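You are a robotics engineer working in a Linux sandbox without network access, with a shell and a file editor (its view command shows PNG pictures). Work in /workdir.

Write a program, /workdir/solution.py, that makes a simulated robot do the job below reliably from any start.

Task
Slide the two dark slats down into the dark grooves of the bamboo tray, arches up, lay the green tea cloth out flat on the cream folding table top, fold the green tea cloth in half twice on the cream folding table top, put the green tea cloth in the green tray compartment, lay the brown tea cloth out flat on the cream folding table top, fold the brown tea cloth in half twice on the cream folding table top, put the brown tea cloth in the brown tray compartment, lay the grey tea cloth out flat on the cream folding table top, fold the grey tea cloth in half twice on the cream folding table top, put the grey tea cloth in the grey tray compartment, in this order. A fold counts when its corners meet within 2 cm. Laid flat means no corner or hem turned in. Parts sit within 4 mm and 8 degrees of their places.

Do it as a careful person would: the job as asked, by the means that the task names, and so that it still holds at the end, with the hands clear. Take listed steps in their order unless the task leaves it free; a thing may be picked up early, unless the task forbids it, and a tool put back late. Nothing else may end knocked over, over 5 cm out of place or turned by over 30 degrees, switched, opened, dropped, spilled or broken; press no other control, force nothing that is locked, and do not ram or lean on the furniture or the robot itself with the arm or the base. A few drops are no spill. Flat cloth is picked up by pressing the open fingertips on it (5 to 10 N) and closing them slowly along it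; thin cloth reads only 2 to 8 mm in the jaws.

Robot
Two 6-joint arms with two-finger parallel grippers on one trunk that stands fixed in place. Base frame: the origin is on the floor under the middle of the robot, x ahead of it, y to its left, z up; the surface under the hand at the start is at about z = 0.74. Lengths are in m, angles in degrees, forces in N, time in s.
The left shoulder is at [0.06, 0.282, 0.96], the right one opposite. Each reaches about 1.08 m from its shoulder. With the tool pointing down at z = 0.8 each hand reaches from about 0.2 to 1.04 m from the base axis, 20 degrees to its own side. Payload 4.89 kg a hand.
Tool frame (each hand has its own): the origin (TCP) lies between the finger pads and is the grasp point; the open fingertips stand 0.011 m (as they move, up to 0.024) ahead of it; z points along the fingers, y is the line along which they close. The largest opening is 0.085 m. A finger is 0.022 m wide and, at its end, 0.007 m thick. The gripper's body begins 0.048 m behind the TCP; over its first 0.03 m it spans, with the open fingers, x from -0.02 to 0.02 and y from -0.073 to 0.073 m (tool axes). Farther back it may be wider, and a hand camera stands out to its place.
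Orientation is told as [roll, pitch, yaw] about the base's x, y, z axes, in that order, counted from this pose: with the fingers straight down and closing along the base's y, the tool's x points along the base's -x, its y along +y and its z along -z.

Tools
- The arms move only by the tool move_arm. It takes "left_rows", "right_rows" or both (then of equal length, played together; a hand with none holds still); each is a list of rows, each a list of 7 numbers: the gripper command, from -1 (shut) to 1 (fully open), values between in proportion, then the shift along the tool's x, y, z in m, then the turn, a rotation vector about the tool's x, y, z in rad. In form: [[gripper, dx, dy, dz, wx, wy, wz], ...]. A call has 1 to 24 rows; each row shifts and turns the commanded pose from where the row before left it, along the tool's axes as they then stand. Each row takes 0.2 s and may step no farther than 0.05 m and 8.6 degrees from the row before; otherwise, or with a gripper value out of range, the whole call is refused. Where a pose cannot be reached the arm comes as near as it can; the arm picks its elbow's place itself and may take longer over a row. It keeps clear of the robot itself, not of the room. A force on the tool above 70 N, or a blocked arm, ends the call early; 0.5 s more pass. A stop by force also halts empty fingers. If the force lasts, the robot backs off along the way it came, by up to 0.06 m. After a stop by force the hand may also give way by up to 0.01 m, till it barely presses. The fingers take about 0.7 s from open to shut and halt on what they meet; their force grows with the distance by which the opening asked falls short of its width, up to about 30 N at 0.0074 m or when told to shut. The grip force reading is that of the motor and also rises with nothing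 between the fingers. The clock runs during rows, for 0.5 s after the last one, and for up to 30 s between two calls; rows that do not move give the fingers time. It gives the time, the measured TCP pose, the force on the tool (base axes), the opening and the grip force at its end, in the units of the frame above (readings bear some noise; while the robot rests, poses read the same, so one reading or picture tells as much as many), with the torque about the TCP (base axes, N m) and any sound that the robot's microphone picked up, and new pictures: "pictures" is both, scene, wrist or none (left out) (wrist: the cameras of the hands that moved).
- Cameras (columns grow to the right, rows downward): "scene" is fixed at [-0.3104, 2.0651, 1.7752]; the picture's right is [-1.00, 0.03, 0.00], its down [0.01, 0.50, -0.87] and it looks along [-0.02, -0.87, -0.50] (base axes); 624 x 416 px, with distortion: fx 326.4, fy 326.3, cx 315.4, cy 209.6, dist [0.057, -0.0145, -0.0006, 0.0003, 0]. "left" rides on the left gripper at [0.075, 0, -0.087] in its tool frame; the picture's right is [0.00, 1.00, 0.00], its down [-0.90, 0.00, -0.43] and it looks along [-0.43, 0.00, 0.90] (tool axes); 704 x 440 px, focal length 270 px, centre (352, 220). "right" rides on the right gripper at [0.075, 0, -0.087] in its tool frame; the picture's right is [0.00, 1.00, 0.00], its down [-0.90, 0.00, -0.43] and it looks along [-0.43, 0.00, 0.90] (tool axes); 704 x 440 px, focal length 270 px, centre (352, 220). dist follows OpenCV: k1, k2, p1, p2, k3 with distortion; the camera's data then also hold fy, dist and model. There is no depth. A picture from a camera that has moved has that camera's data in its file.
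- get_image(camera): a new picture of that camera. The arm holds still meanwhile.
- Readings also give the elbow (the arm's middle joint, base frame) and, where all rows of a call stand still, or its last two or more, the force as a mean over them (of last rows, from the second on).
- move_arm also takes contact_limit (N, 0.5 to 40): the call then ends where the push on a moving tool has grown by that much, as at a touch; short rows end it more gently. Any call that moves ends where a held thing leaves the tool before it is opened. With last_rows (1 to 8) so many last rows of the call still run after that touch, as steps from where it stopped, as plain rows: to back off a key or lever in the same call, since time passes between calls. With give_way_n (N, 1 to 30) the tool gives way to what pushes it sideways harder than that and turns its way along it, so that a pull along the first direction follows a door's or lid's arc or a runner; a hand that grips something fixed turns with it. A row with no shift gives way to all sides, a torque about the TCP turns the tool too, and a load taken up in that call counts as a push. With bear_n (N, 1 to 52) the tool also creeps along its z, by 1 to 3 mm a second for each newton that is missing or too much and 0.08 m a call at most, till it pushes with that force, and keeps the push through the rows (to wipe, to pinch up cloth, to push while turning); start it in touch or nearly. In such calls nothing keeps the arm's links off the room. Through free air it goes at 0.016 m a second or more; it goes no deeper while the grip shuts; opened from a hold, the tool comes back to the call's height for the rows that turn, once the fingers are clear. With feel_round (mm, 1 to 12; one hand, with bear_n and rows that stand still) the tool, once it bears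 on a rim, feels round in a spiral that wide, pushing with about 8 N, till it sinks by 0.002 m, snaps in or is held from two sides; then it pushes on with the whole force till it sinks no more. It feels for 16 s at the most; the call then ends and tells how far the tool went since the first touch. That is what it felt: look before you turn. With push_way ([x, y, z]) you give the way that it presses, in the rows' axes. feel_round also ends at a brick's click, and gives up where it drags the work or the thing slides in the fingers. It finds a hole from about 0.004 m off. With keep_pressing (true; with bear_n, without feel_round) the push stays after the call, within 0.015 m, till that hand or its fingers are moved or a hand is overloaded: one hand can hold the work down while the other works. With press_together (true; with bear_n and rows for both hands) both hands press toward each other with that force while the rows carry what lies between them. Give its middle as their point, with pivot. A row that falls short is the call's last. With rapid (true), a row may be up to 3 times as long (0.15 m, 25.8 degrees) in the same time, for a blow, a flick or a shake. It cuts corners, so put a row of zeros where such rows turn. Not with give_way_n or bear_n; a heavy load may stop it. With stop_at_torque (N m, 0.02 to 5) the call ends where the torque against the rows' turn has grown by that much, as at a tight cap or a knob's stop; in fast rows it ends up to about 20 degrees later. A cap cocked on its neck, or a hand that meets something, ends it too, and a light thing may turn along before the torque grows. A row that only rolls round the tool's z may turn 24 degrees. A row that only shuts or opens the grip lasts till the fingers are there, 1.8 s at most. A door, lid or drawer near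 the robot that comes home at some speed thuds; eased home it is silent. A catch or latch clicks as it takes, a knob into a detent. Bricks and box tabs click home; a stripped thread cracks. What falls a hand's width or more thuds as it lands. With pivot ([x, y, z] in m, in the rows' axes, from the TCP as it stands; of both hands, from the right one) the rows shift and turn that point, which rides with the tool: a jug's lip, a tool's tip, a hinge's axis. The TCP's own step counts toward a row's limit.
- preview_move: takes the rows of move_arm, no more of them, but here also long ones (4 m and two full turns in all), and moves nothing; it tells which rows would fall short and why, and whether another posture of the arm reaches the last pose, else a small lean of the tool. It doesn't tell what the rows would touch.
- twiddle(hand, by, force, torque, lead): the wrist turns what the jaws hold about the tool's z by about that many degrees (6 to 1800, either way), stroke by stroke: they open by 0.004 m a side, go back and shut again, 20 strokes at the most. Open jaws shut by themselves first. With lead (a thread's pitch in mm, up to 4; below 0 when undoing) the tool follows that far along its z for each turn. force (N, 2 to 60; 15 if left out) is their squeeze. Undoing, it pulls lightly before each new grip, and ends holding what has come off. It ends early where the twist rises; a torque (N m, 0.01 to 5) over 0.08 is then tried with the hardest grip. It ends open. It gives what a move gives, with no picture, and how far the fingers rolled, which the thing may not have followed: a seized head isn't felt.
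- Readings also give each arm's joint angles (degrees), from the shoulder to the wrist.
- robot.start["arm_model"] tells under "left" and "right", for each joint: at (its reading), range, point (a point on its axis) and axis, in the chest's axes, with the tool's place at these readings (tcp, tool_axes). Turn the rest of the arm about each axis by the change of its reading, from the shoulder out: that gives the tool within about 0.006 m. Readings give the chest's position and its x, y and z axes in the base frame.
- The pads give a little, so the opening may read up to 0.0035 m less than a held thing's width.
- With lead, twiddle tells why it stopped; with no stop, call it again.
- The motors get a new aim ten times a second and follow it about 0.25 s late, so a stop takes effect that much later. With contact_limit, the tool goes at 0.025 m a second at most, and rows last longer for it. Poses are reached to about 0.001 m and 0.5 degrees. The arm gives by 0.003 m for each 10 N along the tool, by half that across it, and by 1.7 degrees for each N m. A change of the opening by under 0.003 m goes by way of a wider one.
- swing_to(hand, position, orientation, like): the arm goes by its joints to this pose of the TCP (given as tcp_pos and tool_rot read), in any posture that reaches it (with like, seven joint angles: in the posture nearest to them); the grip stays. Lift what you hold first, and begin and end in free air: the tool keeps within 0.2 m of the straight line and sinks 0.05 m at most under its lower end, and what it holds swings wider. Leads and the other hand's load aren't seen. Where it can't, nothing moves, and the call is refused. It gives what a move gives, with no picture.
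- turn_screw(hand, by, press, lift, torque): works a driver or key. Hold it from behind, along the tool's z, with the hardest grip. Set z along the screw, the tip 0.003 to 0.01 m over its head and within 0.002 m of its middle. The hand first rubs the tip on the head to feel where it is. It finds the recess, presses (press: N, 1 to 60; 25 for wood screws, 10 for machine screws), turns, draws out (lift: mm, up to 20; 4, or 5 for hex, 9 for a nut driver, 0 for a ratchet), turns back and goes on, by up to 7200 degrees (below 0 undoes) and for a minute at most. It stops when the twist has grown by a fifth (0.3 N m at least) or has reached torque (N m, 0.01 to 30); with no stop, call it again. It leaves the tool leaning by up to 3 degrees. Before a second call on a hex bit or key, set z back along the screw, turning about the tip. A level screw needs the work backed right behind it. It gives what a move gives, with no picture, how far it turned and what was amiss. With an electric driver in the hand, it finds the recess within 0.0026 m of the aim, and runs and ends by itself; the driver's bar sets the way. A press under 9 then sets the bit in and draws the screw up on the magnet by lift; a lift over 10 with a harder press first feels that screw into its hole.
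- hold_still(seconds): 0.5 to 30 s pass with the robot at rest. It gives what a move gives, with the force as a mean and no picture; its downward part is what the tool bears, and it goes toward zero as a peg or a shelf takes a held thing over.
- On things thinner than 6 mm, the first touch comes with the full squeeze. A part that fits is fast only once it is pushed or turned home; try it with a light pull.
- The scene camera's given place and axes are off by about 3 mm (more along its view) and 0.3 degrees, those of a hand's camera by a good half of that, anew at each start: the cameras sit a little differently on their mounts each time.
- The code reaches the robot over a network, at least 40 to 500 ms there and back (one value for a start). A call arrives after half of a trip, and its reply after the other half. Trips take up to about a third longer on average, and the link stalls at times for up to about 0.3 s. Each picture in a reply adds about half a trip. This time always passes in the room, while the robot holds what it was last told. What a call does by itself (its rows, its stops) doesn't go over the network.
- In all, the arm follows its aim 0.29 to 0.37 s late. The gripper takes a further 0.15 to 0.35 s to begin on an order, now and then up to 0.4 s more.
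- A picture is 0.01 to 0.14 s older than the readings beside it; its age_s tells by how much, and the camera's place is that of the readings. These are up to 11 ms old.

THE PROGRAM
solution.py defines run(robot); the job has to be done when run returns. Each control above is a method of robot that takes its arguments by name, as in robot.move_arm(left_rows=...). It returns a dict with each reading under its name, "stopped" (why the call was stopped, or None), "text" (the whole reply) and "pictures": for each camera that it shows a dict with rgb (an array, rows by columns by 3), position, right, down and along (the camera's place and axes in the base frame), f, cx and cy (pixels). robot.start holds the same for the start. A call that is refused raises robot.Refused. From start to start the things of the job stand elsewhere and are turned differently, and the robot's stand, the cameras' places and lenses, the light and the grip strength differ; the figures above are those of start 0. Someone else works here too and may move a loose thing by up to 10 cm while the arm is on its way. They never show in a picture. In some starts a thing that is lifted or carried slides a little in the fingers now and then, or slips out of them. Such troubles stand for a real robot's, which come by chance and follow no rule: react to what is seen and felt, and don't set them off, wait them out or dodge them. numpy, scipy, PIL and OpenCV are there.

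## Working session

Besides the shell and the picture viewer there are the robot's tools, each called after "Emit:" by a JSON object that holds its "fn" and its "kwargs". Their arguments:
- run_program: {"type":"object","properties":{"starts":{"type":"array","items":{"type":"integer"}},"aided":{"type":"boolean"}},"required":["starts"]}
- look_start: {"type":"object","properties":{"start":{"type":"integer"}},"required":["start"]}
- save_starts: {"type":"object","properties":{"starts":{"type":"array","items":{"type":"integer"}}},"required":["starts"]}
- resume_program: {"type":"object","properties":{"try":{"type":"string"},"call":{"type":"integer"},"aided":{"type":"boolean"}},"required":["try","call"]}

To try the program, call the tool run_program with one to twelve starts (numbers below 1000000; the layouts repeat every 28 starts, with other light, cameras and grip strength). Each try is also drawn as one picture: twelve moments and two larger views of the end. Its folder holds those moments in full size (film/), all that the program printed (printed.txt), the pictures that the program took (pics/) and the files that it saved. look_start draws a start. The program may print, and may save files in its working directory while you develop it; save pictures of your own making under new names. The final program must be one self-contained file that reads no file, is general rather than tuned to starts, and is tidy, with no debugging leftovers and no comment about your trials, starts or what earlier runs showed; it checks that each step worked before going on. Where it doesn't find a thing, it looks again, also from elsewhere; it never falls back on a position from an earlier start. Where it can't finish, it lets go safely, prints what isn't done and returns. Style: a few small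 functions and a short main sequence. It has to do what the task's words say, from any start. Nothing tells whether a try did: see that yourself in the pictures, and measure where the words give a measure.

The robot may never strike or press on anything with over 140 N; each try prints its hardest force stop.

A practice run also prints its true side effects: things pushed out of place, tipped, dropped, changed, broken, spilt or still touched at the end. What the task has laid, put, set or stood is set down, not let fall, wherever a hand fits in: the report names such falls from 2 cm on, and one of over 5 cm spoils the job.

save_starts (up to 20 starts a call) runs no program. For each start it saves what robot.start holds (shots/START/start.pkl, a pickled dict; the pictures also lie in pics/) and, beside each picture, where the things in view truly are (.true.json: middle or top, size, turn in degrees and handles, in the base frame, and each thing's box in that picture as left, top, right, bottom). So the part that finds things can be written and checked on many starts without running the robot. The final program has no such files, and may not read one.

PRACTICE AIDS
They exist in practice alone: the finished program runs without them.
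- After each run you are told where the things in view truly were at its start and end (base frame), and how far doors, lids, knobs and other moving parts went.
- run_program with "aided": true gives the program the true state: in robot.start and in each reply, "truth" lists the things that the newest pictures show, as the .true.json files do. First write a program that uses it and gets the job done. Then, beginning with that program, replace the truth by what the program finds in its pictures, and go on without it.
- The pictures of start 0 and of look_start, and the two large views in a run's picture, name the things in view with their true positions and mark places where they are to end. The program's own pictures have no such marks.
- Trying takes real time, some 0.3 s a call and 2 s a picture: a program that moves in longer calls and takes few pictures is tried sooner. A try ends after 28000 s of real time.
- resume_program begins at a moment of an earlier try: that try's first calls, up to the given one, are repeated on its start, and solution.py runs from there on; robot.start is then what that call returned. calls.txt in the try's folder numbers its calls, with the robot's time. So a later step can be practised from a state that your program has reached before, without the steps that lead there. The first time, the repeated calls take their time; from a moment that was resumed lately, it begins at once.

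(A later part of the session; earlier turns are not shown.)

Emit:
{"fn": "run_program", "kwargs": {"starts": [0,3,5,7,8,10,11,13,14,18,21,26], "aided": true}}

```text
start 0: the program ran to its end; ended at 418 s after 175 calls; force stops 0; side effects: none; picture: runs/013_start0/film.png
truly, at the start (base frame, m): bamboo tray middle [0.651, -0.229, 0.756], turned -135.0 degrees; dark slat middle [0.419, 0.003, 0.765], turned -135.0 degrees; dark slat middle [0.447, -0.025, 0.765], turned -135.0 degrees; green tea cloth middle [0.67, 0.042, 0.758]; cream folding table top top [0.992, 0.152, 0.74], turned -135.0 degrees; green tray compartment top [0.534, -0.112, 0.747], turned -135.0 degrees; brown tea cloth middle [0.787, -0.087, 0.758]; brown tray compartment top [0.651, -0.229, 0.747], turned -135.0 degrees; grey tea cloth middle [0.904, -0.209, 0.761]; grey tray compartment top [0.767, -0.346, 0.747], turned -135.0 degrees; narrow basket middle [0.785, -0.081, 0.757], turned -137.0 degrees
truly, at the end (base frame, m): bamboo tray middle [0.651, -0.229, 0.756], turned -135.0 degrees; dark slat middle [0.419, 0.003, 0.765], turned -135.0 degrees; dark slat middle [0.447, -0.025, 0.765], turned -135.0 degrees; green tea cloth middle [0.815, 0.179, 0.745]; cream folding table top top [0.992, 0.152, 0.74], turned -135.0 degrees; green tray compartment top [0.534, -0.112, 0.747], turned -135.0 degrees; brown tea cloth middle [0.776, -0.097, 0.758]; brown tray compartment top [0.651, -0.229, 0.747], turned -135.0 degrees; grey tea cloth middle [0.898, -0.213, 0.761]; narrow basket middle [0.774, -0.091, 0.757], turned -135.0 degrees

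start 3: the program ran to its end; ended at 402 s after 194 calls; force stops 0; side effects: none; picture: runs/013_start3/film.png
truly, at the start (base frame, m): bamboo tray middle [0.628, -0.225, 0.756], turned 45.0 degrees; dark slat middle [0.448, -0.021, 0.761], turned -135.0 degrees; dark slat middle [0.412, 0.01, 0.765], turned -135.0 degrees; green tea cloth middle [0.734, 0.107, 0.758]; cream folding table top top [0.957, 0.188, 0.74], turned -135.0 degrees; green tray compartment top [0.745, -0.341, 0.747], turned 45.0 degrees; brown tea cloth middle [0.847, -0.025, 0.758]; brown tray compartment top [0.628, -0.225, 0.747], turned 45.0 degrees; grey tea cloth middle [0.961, -0.15, 0.761]; grey tray compartment top [0.51, -0.109, 0.747], turned 45.0 degrees
truly, at the end (base frame, m): bamboo tray middle [0.628, -0.225, 0.756], turned 45.0 degrees; dark slat middle [0.448, -0.021, 0.761], turned -135.0 degrees; dark slat middle [0.412, 0.01, 0.765], turned -135.0 degrees; green tea cloth middle [0.685, 0.207, 0.749]; cream folding table top top [0.957, 0.188, 0.74], turned -135.0 degrees; brown tea cloth middle [0.765, -0.108, 0.758]; brown tray compartment top [0.628, -0.225, 0.747], turned 45.0 degrees; grey tea cloth middle [0.889, -0.222, 0.761]; grey tray compartment top [0.51, -0.109, 0.747], turned 45.0 degrees; narrow basket middle [0.763, -0.102, 0.757], turned -134.0 degrees

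start 5: the program ran to its end; ended at 476 s after 232 calls; force stops 0; side effects: none; picture: runs/013_start5/film.png
truly, at the start (base frame, m): bamboo tray middle [0.683, -0.207, 0.756], turned -135.0 degrees; dark slat middle [0.442, 0.061, 0.761], turned -137.0 degrees; dark slat middle [0.482, 0.01, 0.765], turned -135.0 degrees; green tea cloth middle [0.715, 0.19, 0.758]; cream folding table top top [1.028, 0.188, 0.74], turned -135.0 degrees; green tray compartment top [0.566, -0.091, 0.747], turned -135.0 degrees; brown tea cloth middle [0.825, 0.055, 0.758]; brown tray compartment top [0.683, -0.207, 0.747], turned -135.0 degrees; grey tea cloth middle [0.936, -0.073, 0.761]; grey tray compartment top [0.8, -0.323, 0.747], turned -135.0 degrees; narrow basket middle [0.824, 0.061, 0.757], turned -140.0 degrees
truly, at the end (base frame, m): bamboo tray middle [0.683, -0.207, 0.756], turned -135.0 degrees; dark slat middle [0.442, 0.061, 0.761], turned -137.0 degrees; dark slat middle [0.482, 0.01, 0.765], turned -135.0 degrees; green tea cloth middle [0.625, 0.1, 0.758]; cream folding table top top [1.028, 0.188, 0.74], turned -135.0 degrees; green tray compartment top [0.566, -0.091, 0.747], turned -135.0 degrees; brown tea cloth middle [0.677, -0.196, 0.758]; brown tray compartment top [0.683, -0.207, 0.747], turned -135.0 degrees; grey tea cloth middle [0.868, -0.143, 0.761]; grey tray compartment top [0.8, -0.323, 0.747], turned -135.0 degrees; narrow basket middle [0.744, -0.019, 0.757], turned -135.0 degrees

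start 7: the program ran to its end; ended at 424 s after 168 calls; force stops 0; side effects: none; picture: runs/013_start7/film.png
truly, at the start (base frame, m): bamboo tray middle [0.634, -0.222, 0.756], turned -134.0 degrees; dark slat middle [0.419, 0.003, 0.765], turned -135.0 degrees; dark slat middle [0.455, -0.018, 0.765], turned -135.0 degrees; green tea cloth middle [0.781, 0.092, 0.758]; cream folding table top top [0.992, 0.152, 0.74], turned -135.0 degrees; green tray compartment top [0.516, -0.106, 0.747], turned -134.0 degrees; brown tea cloth middle [0.864, -0.061, 0.758]; brown tray compartment top [0.634, -0.222, 0.747], turned -134.0 degrees; grey tea cloth middle [0.95, -0.207, 0.761]; grey tray compartment top [0.752, -0.338, 0.747], turned -134.0 degrees
truly, at the end (base frame, m): bamboo tray middle [0.634, -0.222, 0.756], turned -134.0 degrees; dark slat middle [0.419, 0.003, 0.765], turned -135.0 degrees; dark slat middle [0.455, -0.018, 0.765], turned -135.0 degrees; green tea cloth middle [0.674, -0.013, 0.758]; cream folding table top top [0.992, 0.152, 0.74], turned -135.0 degrees; green tray compartment top [0.516, -0.106, 0.747], turned -134.0 degrees; brown tea cloth middle [0.751, 0.17, 0.747]; brown tray compartment top [0.634, -0.222, 0.747], turned -134.0 degrees; grey tea cloth middle [0.927, -0.245, 0.761]; grey tray compartment top [0.752, -0.338, 0.747], turned -134.0 degrees; narrow basket middle [0.798, -0.127, 0.757], turned -133.0 degrees

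start 8: the program ran to its end; ended at 403 s after 169 calls; force stops 0; side effects: none; picture: runs/013_start8/film.png
truly, at the start (base frame, m): bamboo tray middle [0.649, -0.233, 0.756], turned -135.0 degrees; dark slat middle [0.419, 0.003, 0.765], turned -135.0 degrees; dark slat middle [0.447, -0.025, 0.765], turned -135.0 degrees; green tea cloth middle [0.709, 0.145, 0.758]; cream folding table top top [0.992, 0.152, 0.74], turned -135.0 degrees; green tray compartment top [0.532, -0.117, 0.747], turned -135.0 degrees; brown tea cloth middle [0.803, -0.002, 0.758]; brown tray compartment top [0.649, -0.233, 0.747], turned -135.0 degrees; grey tea cloth middle [0.898, -0.142, 0.761]; grey tray compartment top [0.766, -0.349, 0.747], turned -135.0 degrees; narrow basket middle [0.802, 0.004, 0.757], turned -147.0 degrees
truly, at the end (base frame, m): bamboo tray middle [0.649, -0.233, 0.756], turned -135.0 degrees; dark slat middle [0.419, 0.003, 0.765], turned -135.0 degrees; dark slat middle [0.447, -0.025, 0.765], turned -135.0 degrees; green tea cloth middle [0.612, 0.053, 0.758]; cream folding table top top [0.992, 0.152, 0.74], turned -135.0 degrees; green tray compartment top [0.532, -0.117, 0.747], turned -135.0 degrees; brown tea cloth middle [0.736, -0.069, 0.758]; brown tray compartment top [0.649, -0.233, 0.747], turned -135.0 degrees; grey tea cloth middle [0.787, 0.167, 0.744]; grey tray compartment top [0.766, -0.349, 0.747], turned -135.0 degrees; narrow basket middle [0.734, -0.063, 0.757], turned -134.0 degrees

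start 10: the program ran to its end; ended at 403 s after 174 calls; force stops 0; side effects: none; picture: runs/013_start10/film.png
truly, at the start (base frame, m): bamboo tray middle [0.633, -0.227, 0.756], turned -136.0 degrees; dark slat middle [0.419, 0.003, 0.765], turned -135.0 degrees; dark slat middle [0.447, -0.025, 0.765], turned -135.0 degrees; green tea cloth middle [0.675, 0.103, 0.758]; cream folding table top top [0.992, 0.152, 0.74], turned -135.0 degrees; green tray compartment top [0.518, -0.109, 0.747], turned -136.0 degrees; brown tea cloth middle [0.821, 0.008, 0.758]; brown tray compartment top [0.633, -0.227, 0.747], turned -136.0 degrees; grey tea cloth middle [0.965, -0.08, 0.761]; grey tray compartment top [0.748, -0.345, 0.747], turned -136.0 degrees; narrow basket middle [0.818, 0.013, 0.757], turned -123.0 degrees
truly, at the end (base frame, m): bamboo tray middle [0.633, -0.227, 0.756], turned -136.0 degrees; dark slat middle [0.419, 0.003, 0.765], turned -135.0 degrees; dark slat middle [0.447, -0.025, 0.765], turned -135.0 degrees; green tea cloth middle [0.614, 0.051, 0.758]; cream folding table top top [0.992, 0.152, 0.74], turned -135.0 degrees; green tray compartment top [0.518, -0.109, 0.747], turned -136.0 degrees; brown tea cloth middle [0.736, -0.073, 0.758]; brown tray compartment top [0.633, -0.227, 0.747], turned -136.0 degrees; grey tea cloth middle [0.794, 0.166, 0.75]; grey tray compartment top [0.748, -0.345, 0.747], turned -136.0 degrees; narrow basket middle [0.734, -0.067, 0.757], turned -135.0 degrees

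start 11: the program ran to its end; ended at 401 s after 233 calls; force stops 0; side effects: none; picture: runs/013_start11/film.png
truly, at the start (base frame, m): bamboo tray middle [0.591, -0.171, 0.756], turned -135.0 degrees; dark slat middle [0.348, 0.074, 0.765], turned -135.0 degrees; dark slat middle [0.376, 0.045, 0.765], turned -135.0 degrees; green tea cloth middle [0.623, 0.243, 0.758]; cream folding table top top [0.922, 0.223, 0.74], turned -135.0 degrees; green tray compartment top [0.475, -0.055, 0.747], turned -135.0 degrees; brown tea cloth middle [0.72, 0.098, 0.758]; brown tray compartment top [0.591, -0.171, 0.747], turned -135.0 degrees; grey tea cloth middle [0.818, -0.04, 0.761]; grey tray compartment top [0.708, -0.288, 0.747], turned -135.0 degrees; narrow basket middle [0.719, 0.104, 0.757], turned -146.0 degrees
truly, at the end (base frame, m): bamboo tray middle [0.591, -0.171, 0.756], turned -135.0 degrees; dark slat middle [0.348, 0.074, 0.765], turned -135.0 degrees; dark slat middle [0.376, 0.045, 0.765], turned -135.0 degrees; green tea cloth middle [0.72, 0.257, 0.743]; cream folding table top top [0.922, 0.223, 0.74], turned -135.0 degrees; green tray compartment top [0.475, -0.055, 0.747], turned -135.0 degrees; brown tea cloth middle [0.648, 0.022, 0.758]; brown tray compartment top [0.591, -0.171, 0.747], turned -135.0 degrees; grey tea cloth middle [0.77, -0.095, 0.761]; narrow basket middle [0.646, 0.028, 0.757], turned -135.0 degrees

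start 13: the program ran to its end; ended at 194 s after 82 calls; force stops 0; side effects: none; picture: runs/013_start13/film.png
truly, at the start (base frame, m): bamboo tray middle [0.644, -0.241, 0.756], turned -136.0 degrees; dark slat middle [0.419, 0.003, 0.765], turned -135.0 degrees; dark slat middle [0.447, -0.025, 0.765], turned -135.0 degrees; green tea cloth middle [0.78, 0.086, 0.758]; cream folding table top top [0.992, 0.152, 0.74], turned -135.0 degrees; green tray compartment top [0.528, -0.124, 0.747], turned -136.0 degrees; brown tea cloth middle [0.886, -0.053, 0.758]; brown tray compartment top [0.644, -0.241, 0.747], turned -136.0 degrees; grey tea cloth middle [0.993, -0.184, 0.761]; grey tray compartment top [0.759, -0.359, 0.747], turned -136.0 degrees; narrow basket middle [0.885, -0.047, 0.757], turned -142.0 degrees
truly, at the end (base frame, m): bamboo tray middle [0.641, -0.248, 0.756], turned -134.0 degrees; dark slat middle [0.419, 0.003, 0.765], turned -135.0 degrees; dark slat middle [0.447, -0.025, 0.765], turned -135.0 degrees; green tea cloth middle [0.6, -0.087, 0.767]; cream folding table top top [0.992, 0.152, 0.74], turned -135.0 degrees; green tray compartment top [0.522, -0.132, 0.747], turned -134.0 degrees; brown tea cloth middle [0.791, -0.155, 0.758]; brown tray compartment top [0.641, -0.248, 0.747], turned -134.0 degrees; grey tea cloth middle [0.917, -0.268, 0.761]; grey tray compartment top [0.759, -0.363, 0.747], turned -134.0 degrees; narrow basket middle [0.789, -0.149, 0.757], turned -133.0 degrees

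start 14: the program ran to its end; ended at 419 s after 174 calls; force stops 0; side effects: none; picture: runs/013_start14/film.png
truly, at the start (base frame, m): bamboo tray middle [0.615, -0.123, 0.756], turned -135.0 degrees; dark slat middle [0.383, 0.109, 0.765], turned -135.0 degrees; dark slat middle [0.412, 0.081, 0.765], turned -135.0 degrees; green tea cloth middle [0.601, 0.172, 0.758]; cream folding table top top [0.957, 0.258, 0.74], turned -135.0 degrees; green tray compartment top [0.499, -0.006, 0.747], turned -135.0 degrees; brown tea cloth middle [0.731, 0.056, 0.758]; brown tray compartment top [0.615, -0.123, 0.747], turned -135.0 degrees; grey tea cloth middle [0.861, -0.052, 0.761]; grey tray compartment top [0.732, -0.24, 0.747], turned -135.0 degrees; narrow basket middle [0.729, 0.062, 0.757], turned -131.0 degrees
truly, at the end (base frame, m): bamboo tray middle [0.615, -0.123, 0.756], turned -135.0 degrees; dark slat middle [0.383, 0.109, 0.765], turned -135.0 degrees; dark slat middle [0.412, 0.081, 0.765], turned -135.0 degrees; green tea cloth middle [0.584, 0.154, 0.758]; cream folding table top top [0.957, 0.258, 0.74], turned -135.0 degrees; green tray compartment top [0.499, -0.006, 0.747], turned -135.0 degrees; brown tea cloth middle [0.723, 0.338, 0.747]; brown tray compartment top [0.615, -0.123, 0.747], turned -135.0 degrees; grey tea cloth middle [0.832, -0.083, 0.761]; grey tray compartment top [0.732, -0.24, 0.747], turned -135.0 degrees; narrow basket middle [0.706, 0.038, 0.757], turned -134.0 degrees

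start 18: the program ran to its end; ended at 410 s after 183 calls; force stops 0; side effects: none; picture: runs/013_start18/film.png
truly, at the start (base frame, m): bamboo tray middle [0.615, -0.194, 0.756], turned -135.0 degrees; dark slat middle [0.383, 0.038, 0.765], turned -135.0 degrees; dark slat middle [0.412, 0.01, 0.765], turned -135.0 degrees; green tea cloth middle [0.651, 0.194, 0.758]; cream folding table top top [0.957, 0.188, 0.74], turned -135.0 degrees; green tray compartment top [0.499, -0.077, 0.747], turned -135.0 degrees; brown tea cloth middle [0.78, 0.077, 0.758]; brown tray compartment top [0.615, -0.194, 0.747], turned -135.0 degrees; grey tea cloth middle [0.909, -0.033, 0.761]; grey tray compartment top [0.732, -0.31, 0.747], turned -135.0 degrees; narrow basket middle [0.778, 0.083, 0.757], turned -132.0 degrees
truly, at the end (base frame, m): bamboo tray middle [0.615, -0.194, 0.756], turned -135.0 degrees; dark slat middle [0.383, 0.038, 0.765], turned -135.0 degrees; dark slat middle [0.412, 0.01, 0.765], turned -135.0 degrees; green tea cloth middle [0.568, 0.11, 0.758]; cream folding table top top [0.957, 0.188, 0.74], turned -135.0 degrees; green tray compartment top [0.499, -0.077, 0.747], turned -135.0 degrees; brown tea cloth middle [0.617, -0.187, 0.756]; brown tray compartment top [0.615, -0.194, 0.747], turned -135.0 degrees; grey tea cloth middle [0.814, -0.13, 0.761]; grey tray compartment top [0.732, -0.31, 0.747], turned -135.0 degrees; narrow basket middle [0.689, -0.008, 0.757], turned -135.0 degrees

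start 21: the program ran to its end; ended at 416 s after 210 calls; force stops 0; side effects: none; picture: runs/013_start21/film.png
truly, at the start (base frame, m): bamboo tray middle [0.591, -0.176, 0.756], turned -135.0 degrees; dark slat middle [0.348, 0.074, 0.765], turned -135.0 degrees; dark slat middle [0.392, 0.016, 0.761], turned -139.0 degrees; green tea cloth middle [0.629, 0.249, 0.758]; cream folding table top top [0.922, 0.223, 0.74], turned -135.0 degrees; green tray compartment top [0.474, -0.06, 0.747], turned -135.0 degrees; brown tea cloth middle [0.728, 0.105, 0.758]; brown tray compartment top [0.591, -0.176, 0.747], turned -135.0 degrees; grey tea cloth middle [0.827, -0.031, 0.761]; grey tray compartment top [0.708, -0.292, 0.747], turned -135.0 degrees; narrow basket middle [0.727, 0.111, 0.757], turned -145.0 degrees
truly, at the end (base frame, m): bamboo tray middle [0.591, -0.176, 0.756], turned -135.0 degrees; dark slat middle [0.348, 0.074, 0.765], turned -135.0 degrees; dark slat middle [0.392, 0.016, 0.761], turned -139.0 degrees; green tea cloth middle [0.524, 0.146, 0.758]; cream folding table top top [0.922, 0.223, 0.74], turned -135.0 degrees; green tray compartment top [0.474, -0.06, 0.747], turned -135.0 degrees; brown tea cloth middle [0.646, 0.023, 0.758]; brown tray compartment top [0.591, -0.176, 0.747], turned -135.0 degrees; grey tea cloth middle [0.677, 0.222, 0.75]; narrow basket middle [0.645, 0.028, 0.757], turned -134.0 degrees

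start 26: the program ran to its end; ended at 402 s after 184 calls; force stops 0; side effects: none; picture: runs/013_start26/film.png
truly, at the start (base frame, m): bamboo tray middle [0.655, -0.249, 0.756], turned -135.0 degrees; dark slat middle [0.419, 0.003, 0.765], turned -135.0 degrees; dark slat middle [0.465, -0.04, 0.761], turned -134.0 degrees; green tea cloth middle [0.673, 0.108, 0.758]; cream folding table top top [0.992, 0.152, 0.74], turned -135.0 degrees; green tray compartment top [0.538, -0.133, 0.747], turned -135.0 degrees; brown tea cloth middle [0.802, -0.008, 0.758]; brown tray compartment top [0.655, -0.249, 0.747], turned -135.0 degrees; grey tea cloth middle [0.932, -0.117, 0.761]; grey tray compartment top [0.773, -0.365, 0.747], turned -135.0 degrees; narrow basket middle [0.8, -0.002, 0.757], turned -131.0 degrees
truly, at the end (base frame, m): bamboo tray middle [0.655, -0.249, 0.756], turned -135.0 degrees; dark slat middle [0.419, 0.003, 0.765], turned -135.0 degrees; dark slat middle [0.465, -0.04, 0.761], turned -134.0 degrees; green tea cloth middle [0.61, 0.048, 0.758]; cream folding table top top [0.992, 0.152, 0.74], turned -135.0 degrees; green tray compartment top [0.538, -0.133, 0.747], turned -135.0 degrees; brown tea cloth middle [0.734, -0.075, 0.758]; brown tray compartment top [0.655, -0.249, 0.747], turned -135.0 degrees; grey tea cloth middle [0.805, 0.19, 0.751]; grey tray compartment top [0.773, -0.365, 0.747], turned -135.0 degrees; narrow basket middle [0.732, -0.07, 0.757], turned -134.0 degrees
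```

```bash
cd /workdir; ls; ls dev; wc -l dev/*.py
```

```text
__pycache__
build.sh
dev
fake.py
faketest.py
ks.py
off.py
pics
reach.py
runs
seq.py
sheet.py
shots
solution.py
start0
sub.py
summ.py
v
zoom.py
dbg.py
e1.py
e2.py
e3.py
e4.py
e5.py
e6.py
e7.py
e8.py
e9.py
lib0.py
old_p4.py
p0_motion.py
p1_view.py
p2_scene.py
p3_clothsee.py
p4_cloth.py
p5_fold.py
   55 dev/dbg.py
   28 dev/e1.py
   40 dev/e2.py
   23 dev/e3.py
  140 dev/e4.py
   56 dev/e5.py
   67 dev/e6.py
   11 dev/e7.py
   54 dev/e8.py
   87 dev/e9.py
   96 dev/lib0.py
  215 dev/old_p4.py
  203 dev/p0_motion.py
  136 dev/p1_view.py
   69 dev/p2_scene.py
   82 dev/p3_clothsee.py
  362 dev/p4_cloth.py
   52 dev/p5_fold.py
 1776 total
```

```bash
cd /workdir; cat dev/p0_motion.py dev/p1_view.py
```

```text
from itertools import product

import cv2
import numpy as np
from scipy import ndimage, optimize
from scipy.spatial.transform import Rotation

TABLE_Z = 0.74
UP = np.array([0., 0., 1.])
SHOULDER = {'left': np.array([0.06, 0.42, 0.96]), 'right': np.array([0.06, -0.42, 0.96])}
HAND_DOWN = np.diag([-1., 1., -1.])
TIP = 0.024                         # shut fingertips ahead of the TCP
OPEN = 0.085
ARM_SPAN = 0.805                    # shoulder to wrist, short of a straight elbow


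class Trouble(Exception):
    """A step cannot be finished."""


# ---------------------------------------------------------------- geometry
# A pose is [x, y, z, yaw, lean x, lean y]: the place of the shut fingertips, the turn
# of the hand about the vertical and the lean of the fingers from it, in degrees.

def heading(degrees):
    return np.array([np.cos(np.radians(degrees)), np.sin(np.radians(degrees))])


def bearing(v):
    return np.degrees(np.arctan2(v[1], v[0]))


def wrap(degrees, period=360):
    return (degrees + period / 2) % period - period / 2


def unit(v):
    return v / max(np.linalg.norm(v), 1e-9)


def dist(a, b):
    return np.linalg.norm(np.asarray(a)[:2] - np.asarray(b)[:2])


def pose(xy, height, yaw, lean=(0, 0)):
    return np.array([xy[0], xy[1], TABLE_Z + height, yaw, lean[0], lean[1]], float)


def raised(p, by):
    return p + [0, 0, by, 0, 0, 0]


def axes(p):
    lean, turn = (cv2.Rodrigues(np.radians(v))[0] for v in ([p[5], -p[4], 0.], [0., 0., p[3]]))
    return lean @ turn @ HAND_DOWN


def tcp(p):
    return p[:3] - TIP * axes(p)[:, 2]


def wrist(hand, p):
    """The direction of the arm's plane, and the place of the wrist's first joint."""
    z = axes(p)[:, 2]
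    middle = p[:3] - (0.242 + TIP) * z
    way = middle - SHOULDER[hand]
    offset = np.degrees(np.arcsin(min(1, 0.134 / np.hypot(*way[:2]))))
    azimuth = bearing(way) + (offset if hand == 'left' else -offset)
    out = np.append(heading(azimuth), 0)
    return azimuth, middle - 0.1 * unit(out * -z[2] + UP * (z @ out))


def arm_plane(hand, p):
    """The direction of the arm's plane, and the wrist's distance from the shoulder in it."""
    azimuth, joint = wrist(hand, p)
    joint = joint - SHOULDER[hand]
    return azimuth, np.hypot(joint[:2] @ heading(azimuth), joint[2])


def balls(hand, p, gap):
    """Middles and radii of balls that cover the hand, its camera and its wrist."""
    finger = [(gap / 2 + 0.003, -0.012, 0.012), (gap / 2 + 0.005, -0.032, 0.014), (gap / 2 + 0.012, -0.055, 0.02),
              (0.04, -0.09, 0.03)]
    local = np.array([(0, side * y, z, radius) for side in (1, -1) for y, z, radius in finger]
                     + [(0.075, 0, -0.115, 0.038), (0, 0, -0.13, 0.05), (0, 0, -0.19, 0.05), (0, 0, -0.26, 0.055)])
    return np.vstack([p[:3] + local[:, :3] @ axes(p).T, wrist(hand, p)[1]]), np.append(local[:, 3], 0.055)


def room_between(poses, gap):
    (a, ra), (b, rb) = (balls(hand, poses[hand], gap) for hand in SHOULDER)
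    return (np.linalg.norm(a[:, None] - b, axis=2) - ra[:, None] - rb).min()


def reaches(hand, p):
    azimuth, span = arm_plane(hand, p)
    return span <= ARM_SPAN + 1e-3 and abs(p[3] - azimuth) < 172


def in_reach(hand, p):
    """The pose with the fingers leaning outward as far as the arm needs to get there."""
    p = np.array(p, float)
    out = unit(p[:2] - SHOULDER[hand][:2])
    while arm_plane(hand, p)[1] > ARM_SPAN:
        if p[4:] @ out < (45 if p[2] < TABLE_Z + 0.05 else 55):
            p[4:] += out
        else:
            p[:2] -= 0.002 * out
    azimuth = arm_plane(hand, p)[0]
    p[3] = np.clip(p[3], azimuth - 171, azimuth + 171)
    return p


# ---------------------------------------------------------------- arms

class Arms:
    """Turns poses into rows of move_arm and keeps the newest readings."""

    def __init__(self, robot):
        self.robot, self.reply = robot, robot.start
        self.aim = {hand: np.zeros(6) for hand in SHOULDER}
        self.aim = {hand: self.where(hand) for hand in SHOULDER}
        self.gap = {hand: self.width(hand) if self.width(hand) > 0.012 else 0. for hand in SHOULDER}
        self.calls = 0  #dbg

    def where(self, hand):
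        turn = Rotation.from_euler('xyz', self.reply[hand + '_tool_rot'], degrees=True)
        z = -turn.apply(UP)
        lean = unit(z[:2]) * np.degrees(np.arccos(np.clip(-z[2], -1, 1)))
        yaw = (Rotation.from_rotvec([-lean[1], lean[0], 0], degrees=True) * turn).as_rotvec(degrees=True)[2]
        yaw = self.aim[hand][3] + wrap(yaw - self.aim[hand][3])
        return np.r_[self.reply[hand + '_tcp_pos'] + TIP * z, yaw, lean]

    def force(self, hand):
        return np.array(self.reply[hand + '_ft_force'])

    def width(self, hand):
        return self.reply[hand + '_width']

    def picture(self, hand):
        self.calls += 1  #dbg
        return self.robot.get_image(camera=hand)['pictures'][hand]

    def play(self, paths, gaps=None, rest=0, **options):
        """Runs one pose a row for each hand; gaps are the openings, one or one a row. False if stopped."""
        paths = {hand: list(path) + [path[-1]] * rest for hand, path in paths.items()}
        count = len(next(iter(paths.values())))
        gaps = {hand: np.broadcast_to((gaps or {}).get(hand, self.gap[hand]), count) for hand in paths}
        for first in range(0, count, 24):
            rows = {}
            for hand, path in paths.items():
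                rows[hand + '_rows'] = []
                for p, gap in zip(path[first:first + 24], gaps[hand][first:]):
                    was = axes(self.aim[hand]).T
                    row = np.r_[np.clip(2 * gap / OPEN - 1, -1, 1), was @ (tcp(p) - tcp(self.aim[hand])),
                                Rotation.from_matrix(was @ axes(p)).as_rotvec()]
                    rows[hand + '_rows'].append(row.tolist())
                    self.aim[hand], self.gap[hand] = np.array(p), gap
            t0, s0 = time.time(), self.reply['time_s']  #dbg
            self.reply = self.robot.move_arm(**rows, **options)
            log_call(self, paths, rows, t0, s0)  #dbg
            off = {hand: np.linalg.norm(self.where(hand)[:3] - self.aim[hand][:3]) for hand in paths}
            failed = self.reply['stopped'] or (max(off.values()) > 0.02 and 'bear_n' not in options)
            for hand in paths:
                settled = rest and first + 24 >= count and np.linalg.norm(self.force(hand)) < 2.5
                if failed or 'bear_n' in options or (settled and off[hand] > 0.002):
                    self.aim[hand] = self.where(hand)
            if failed:
                return False
        return True

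    def move(self, ways, gaps=None, step=0.045, turn=8., **options):
        """Takes each hand through its list of poses, both in step."""
        paths = {hand: [self.aim[hand]] for hand in ways}
        for goals in zip(*ways.values()):
            ends = {hand: (paths[hand][-1], in_reach(hand, goal)) for hand, goal in zip(ways, goals)}
            count = max(int(max(np.linalg.norm(tcp(b) - tcp(a)) / step, np.linalg.norm(b[3:] - a[3:]) / turn)) + 1
                        for a, b in ends.values())
            for hand, (a, b) in ends.items():
                paths[hand] += [in_reach(hand, a + (b - a) * k / count) for k in range(1, count + 1)]
        limit = (0.14, 24) if options.get('rapid') else (0.048, 8.3)
        rows = {hand: [] for hand in ways}
        for k in range(1, len(next(iter(paths.values())))):
            parts = max(int(max(np.linalg.norm(tcp(p[k]) - tcp(p[k - 1])) / limit[0],
                                np.linalg.norm(p[k][3:] - p[k - 1][3:]) / limit[1])) + 1 for p in paths.values())
            for hand, p in paths.items():
                rows[hand] += list(np.linspace(p[k - 1], p[k], parts + 1)[1:])
        return self.play(rows, gaps, **options)

    def travel(self, goals, gaps=None, clear=0.11):
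        """Brings empty hands to their poses, over everything that stands on the table."""
        ways = {}
        for hand, goal in goals.items():
            here = self.aim[hand]
            ways[hand] = [raised(p, max(0, TABLE_Z + clear - p[2])) for p in (here, goal)]
        for _ in range(2):
            if any(self.aim[hand][2] < TABLE_Z + clear - 0.005 for hand in goals):
                self.move({hand: way[:1] for hand, way in ways.items()})
            if self.move({hand: way[1:] for hand, way in ways.items()}, gaps, step=0.07, turn=17, rapid=True, rest=2):
                return True
        return False

    def grip(self, hands, gap):
        self.play({hand: [self.aim[hand]] for hand in hands}, {hand: gap for hand in hands})


# ---------------------------------------------------------------- pictures

CAMERA_PLACE = np.array([0.075, 0, -0.087])
OWN_FINGERS = np.array([[0, 440], [0, 385], [70, 335], [165, 322], [190, 305], [226, 248], [266, 248], [266, 300],
                        [240, 365], [250, 400], [280, 372], [424, 372], [454, 400], [464, 365], [438, 300],
                        [438, 248], [478, 248], [514, 305], [539, 322], [634, 335], [704, 385], [704, 440]])

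# Red and blue against green, as logarithms, with the table top as white.
TINTS = {'cream': (0, 0), 'green': (-0.36, -0.25), 'brown': (0.37, -0.17), 'grey': (-0.05, 0.105), 'blue': (-0.27, 0.25),
         'bamboo': (0.2, -0.47)}


def project(pic, points):
    rel = points - pic['position']
    depth = np.maximum(rel @ pic['along'], 1e-3)
    return np.stack([pic['cx'] + pic['f'] * (rel @ pic['right']) / depth,
                     pic['cy'] + pic['f'] * (rel @ pic['down']) / depth], -1) - 0.5


def viewpoint(hand, xy, height, yaw, tilt=-10):
    """The pose from which the camera, that high, has xy in the middle of the picture's free part."""
    p = pose((0, 0), 0, yaw, tilt * heading(yaw))
    camera = np.append(xy - height * np.tan(np.radians(tilt + 10)) * heading(yaw), TABLE_Z + height)
    p[:3] = camera - axes(p) @ (CAMERA_PLACE - TIP * UP)
    while arm_plane(hand, p)[1] > ARM_SPAN:
        p[:2] -= 0.005 * unit(p[:2] - SHOULDER[hand][:2])
    return p


def hidden(pic, arms, hand):
    """The pixels that the hand's own open fingers and the other hand cover."""
    mask = cv2.fillPoly(np.zeros(pic['rgb'].shape[:2], np.uint8), [OWN_FINGERS], 1)
    other = 'left' if hand == 'right' else 'right'
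    p, half = arms.where(other), arms.width(other) / 2
    blocks = [((-0.014, 0.014), (-half - 0.012, half + 0.012), (-0.04, 0.002)),
              ((-0.022, 0.022), (-0.075, 0.075), (-0.11, -0.045)),
              ((-0.06, 0.06), (-0.07, 0.07), (-0.34, -0.11)),
              ((0.03, 0.105), (-0.03, 0.03), (-0.16, -0.095))]
    for block in blocks:
        corners = p[:3] + np.stack(np.meshgrid(*block), -1).reshape(-1, 3) @ axes(p).T
        corners = corners[(corners - pic['position']) @ pic['along'] > 0.02]
        if len(corners) > 2:
            cv2.fillConvexPoly(mask, cv2.convexHull(project(pic, corners).astype(np.int32)), 1)
    return mask


class Plan:
    """A picture redrawn as a map of a level plane, with the base's x to the right and y downward."""

    def __init__(self, pic, covered, centre, half, height=0.002, cell=0.001):
        self.origin, self.cell = np.asarray(centre)[:2] - half, cell
        steps = np.arange(int(2 * half / cell)) * cell
        self.xy = self.origin + np.stack(np.meshgrid(steps, steps), -1)
        pixels = project(pic, np.dstack([self.xy, np.full(self.xy.shape[:2], TABLE_Z + height)])).astype(np.float32)
        self.rgb = cv2.remap(np.asarray(pic['rgb'], np.float32), pixels, None, cv2.INTER_LINEAR)
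        self.seen = cv2.remap(1 - covered, pixels, None, cv2.INTER_NEAREST) > 0
        light = np.log(cv2.GaussianBlur(self.rgb, (0, 0), 0.7) + 3)
        level = light.mean(2)
        shade = light - np.median(light[self.seen & (level >= np.percentile(level[self.seen], 80))], 0)
        self.dark, self.hue = -shade.mean(2), shade[..., ::2] - shade[..., 1:2]
        self.colourful = np.linalg.norm(shade + self.dark[..., None], axis=2)

    def tint(self, name):
        """The cells whose colour is nearer to that one than to the others."""
        nearest = np.argmin([np.linalg.norm(self.hue - np.float32(tint), axis=2) for tint in TINTS.values()], 0)
        return self.seen & (nearest == list(TINTS).index(name))

    def at(self, layer, xy):
        cells = (np.asarray(xy) - self.origin) / self.cell
        return ndimage.map_coordinates(layer, [cells[..., 1].ravel(), cells[..., 0].ravel()],
                                       order=1).reshape(cells.shape[:-1])

    def outline(self, mask):
        contours = cv2.findContours(mask.astype(np.uint8), cv2.RETR_EXTERNAL, cv2.CHAIN_APPROX_NONE)[0]
        return self.origin + max(contours, key=cv2.contourArea)[:, 0] * self.cell


class Box:
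    """A level rectangle: its middle, the bearing of its first side and its two sizes."""

    def __init__(self, centre, angle, size):
        self.centre, self.angle, self.size = np.array(centre[:2], float), angle, np.array(size, float)
        self.axes = np.array([heading(angle), heading(angle + 90)])

    def place(self, first, second):
        return self.centre + np.multiply.outer(first, self.axes[0]) + np.multiply.outer(second, self.axes[1])

    def local(self, xy):
        return (xy - self.centre) @ self.axes.T

    def holds(self, xy, margin=0.):
        return np.all(np.abs(self.local(xy)) < self.size / 2 + margin, -1)


def box_round(points, angle):
    """The smallest box round the points, with its first side within 45 degrees of the angle."""
    angle += wrap(cv2.minAreaRect((points * 1000).astype(np.float32))[2] - angle, 90)
    frame = Box((0, 0), angle, (0, 0))
    low, high = frame.local(points).min(0), frame.local(points).max(0)
    return Box(frame.place(*(low + high) / 2), angle, high - low)


def disc(radius):
    return cv2.getStructuringElement(cv2.MORPH_ELLIPSE, (2 * radius + 1, 2 * radius + 1))


def grown(mask, radius):
    return cv2.dilate(mask.astype(np.uint8), disc(radius)) > 0


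def largest(mask):
    labels, count = ndimage.label(mask)
    return labels == 1 + np.argmax(np.bincount(labels.ravel())[1:]) if count else mask > 0


def blob(mask, bridge, speck=1):
    """The largest patch of the mask, with specks left out and gaps bridged, by radii in cells."""
    mask = cv2.morphologyEx(mask.astype(np.uint8), cv2.MORPH_OPEN, disc(speck))
    return largest(cv2.morphologyEx(mask, cv2.MORPH_CLOSE, disc(bridge)))


def cluster(mask, reach, speck=1):
    """The largest group of patches that lie within twice that many cells of each other."""
    mask = cv2.morphologyEx(mask.astype(np.uint8), cv2.MORPH_OPEN, disc(speck))
    return largest(ndimage.distance_transform_edt(1 - mask) < reach) & (mask > 0)


def look(arms, hand, xy, height, yaw, half, level=0.002, cell=0.001, others=None):
    """The plan round xy, at that level over the table, from a camera that high."""
    arms.travel({hand: viewpoint(hand, xy, height, yaw), **(others or {})}, {hand: OPEN})
    pic = arms.picture(hand)
    plan = Plan(pic, hidden(pic, arms, hand), xy, half, level, cell)
    plan.name = keep(hand, pic=pic, cov=np.packbits(hidden(pic, arms, hand)), args=(xy, half, level, cell))  #dbg
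    return plan
```

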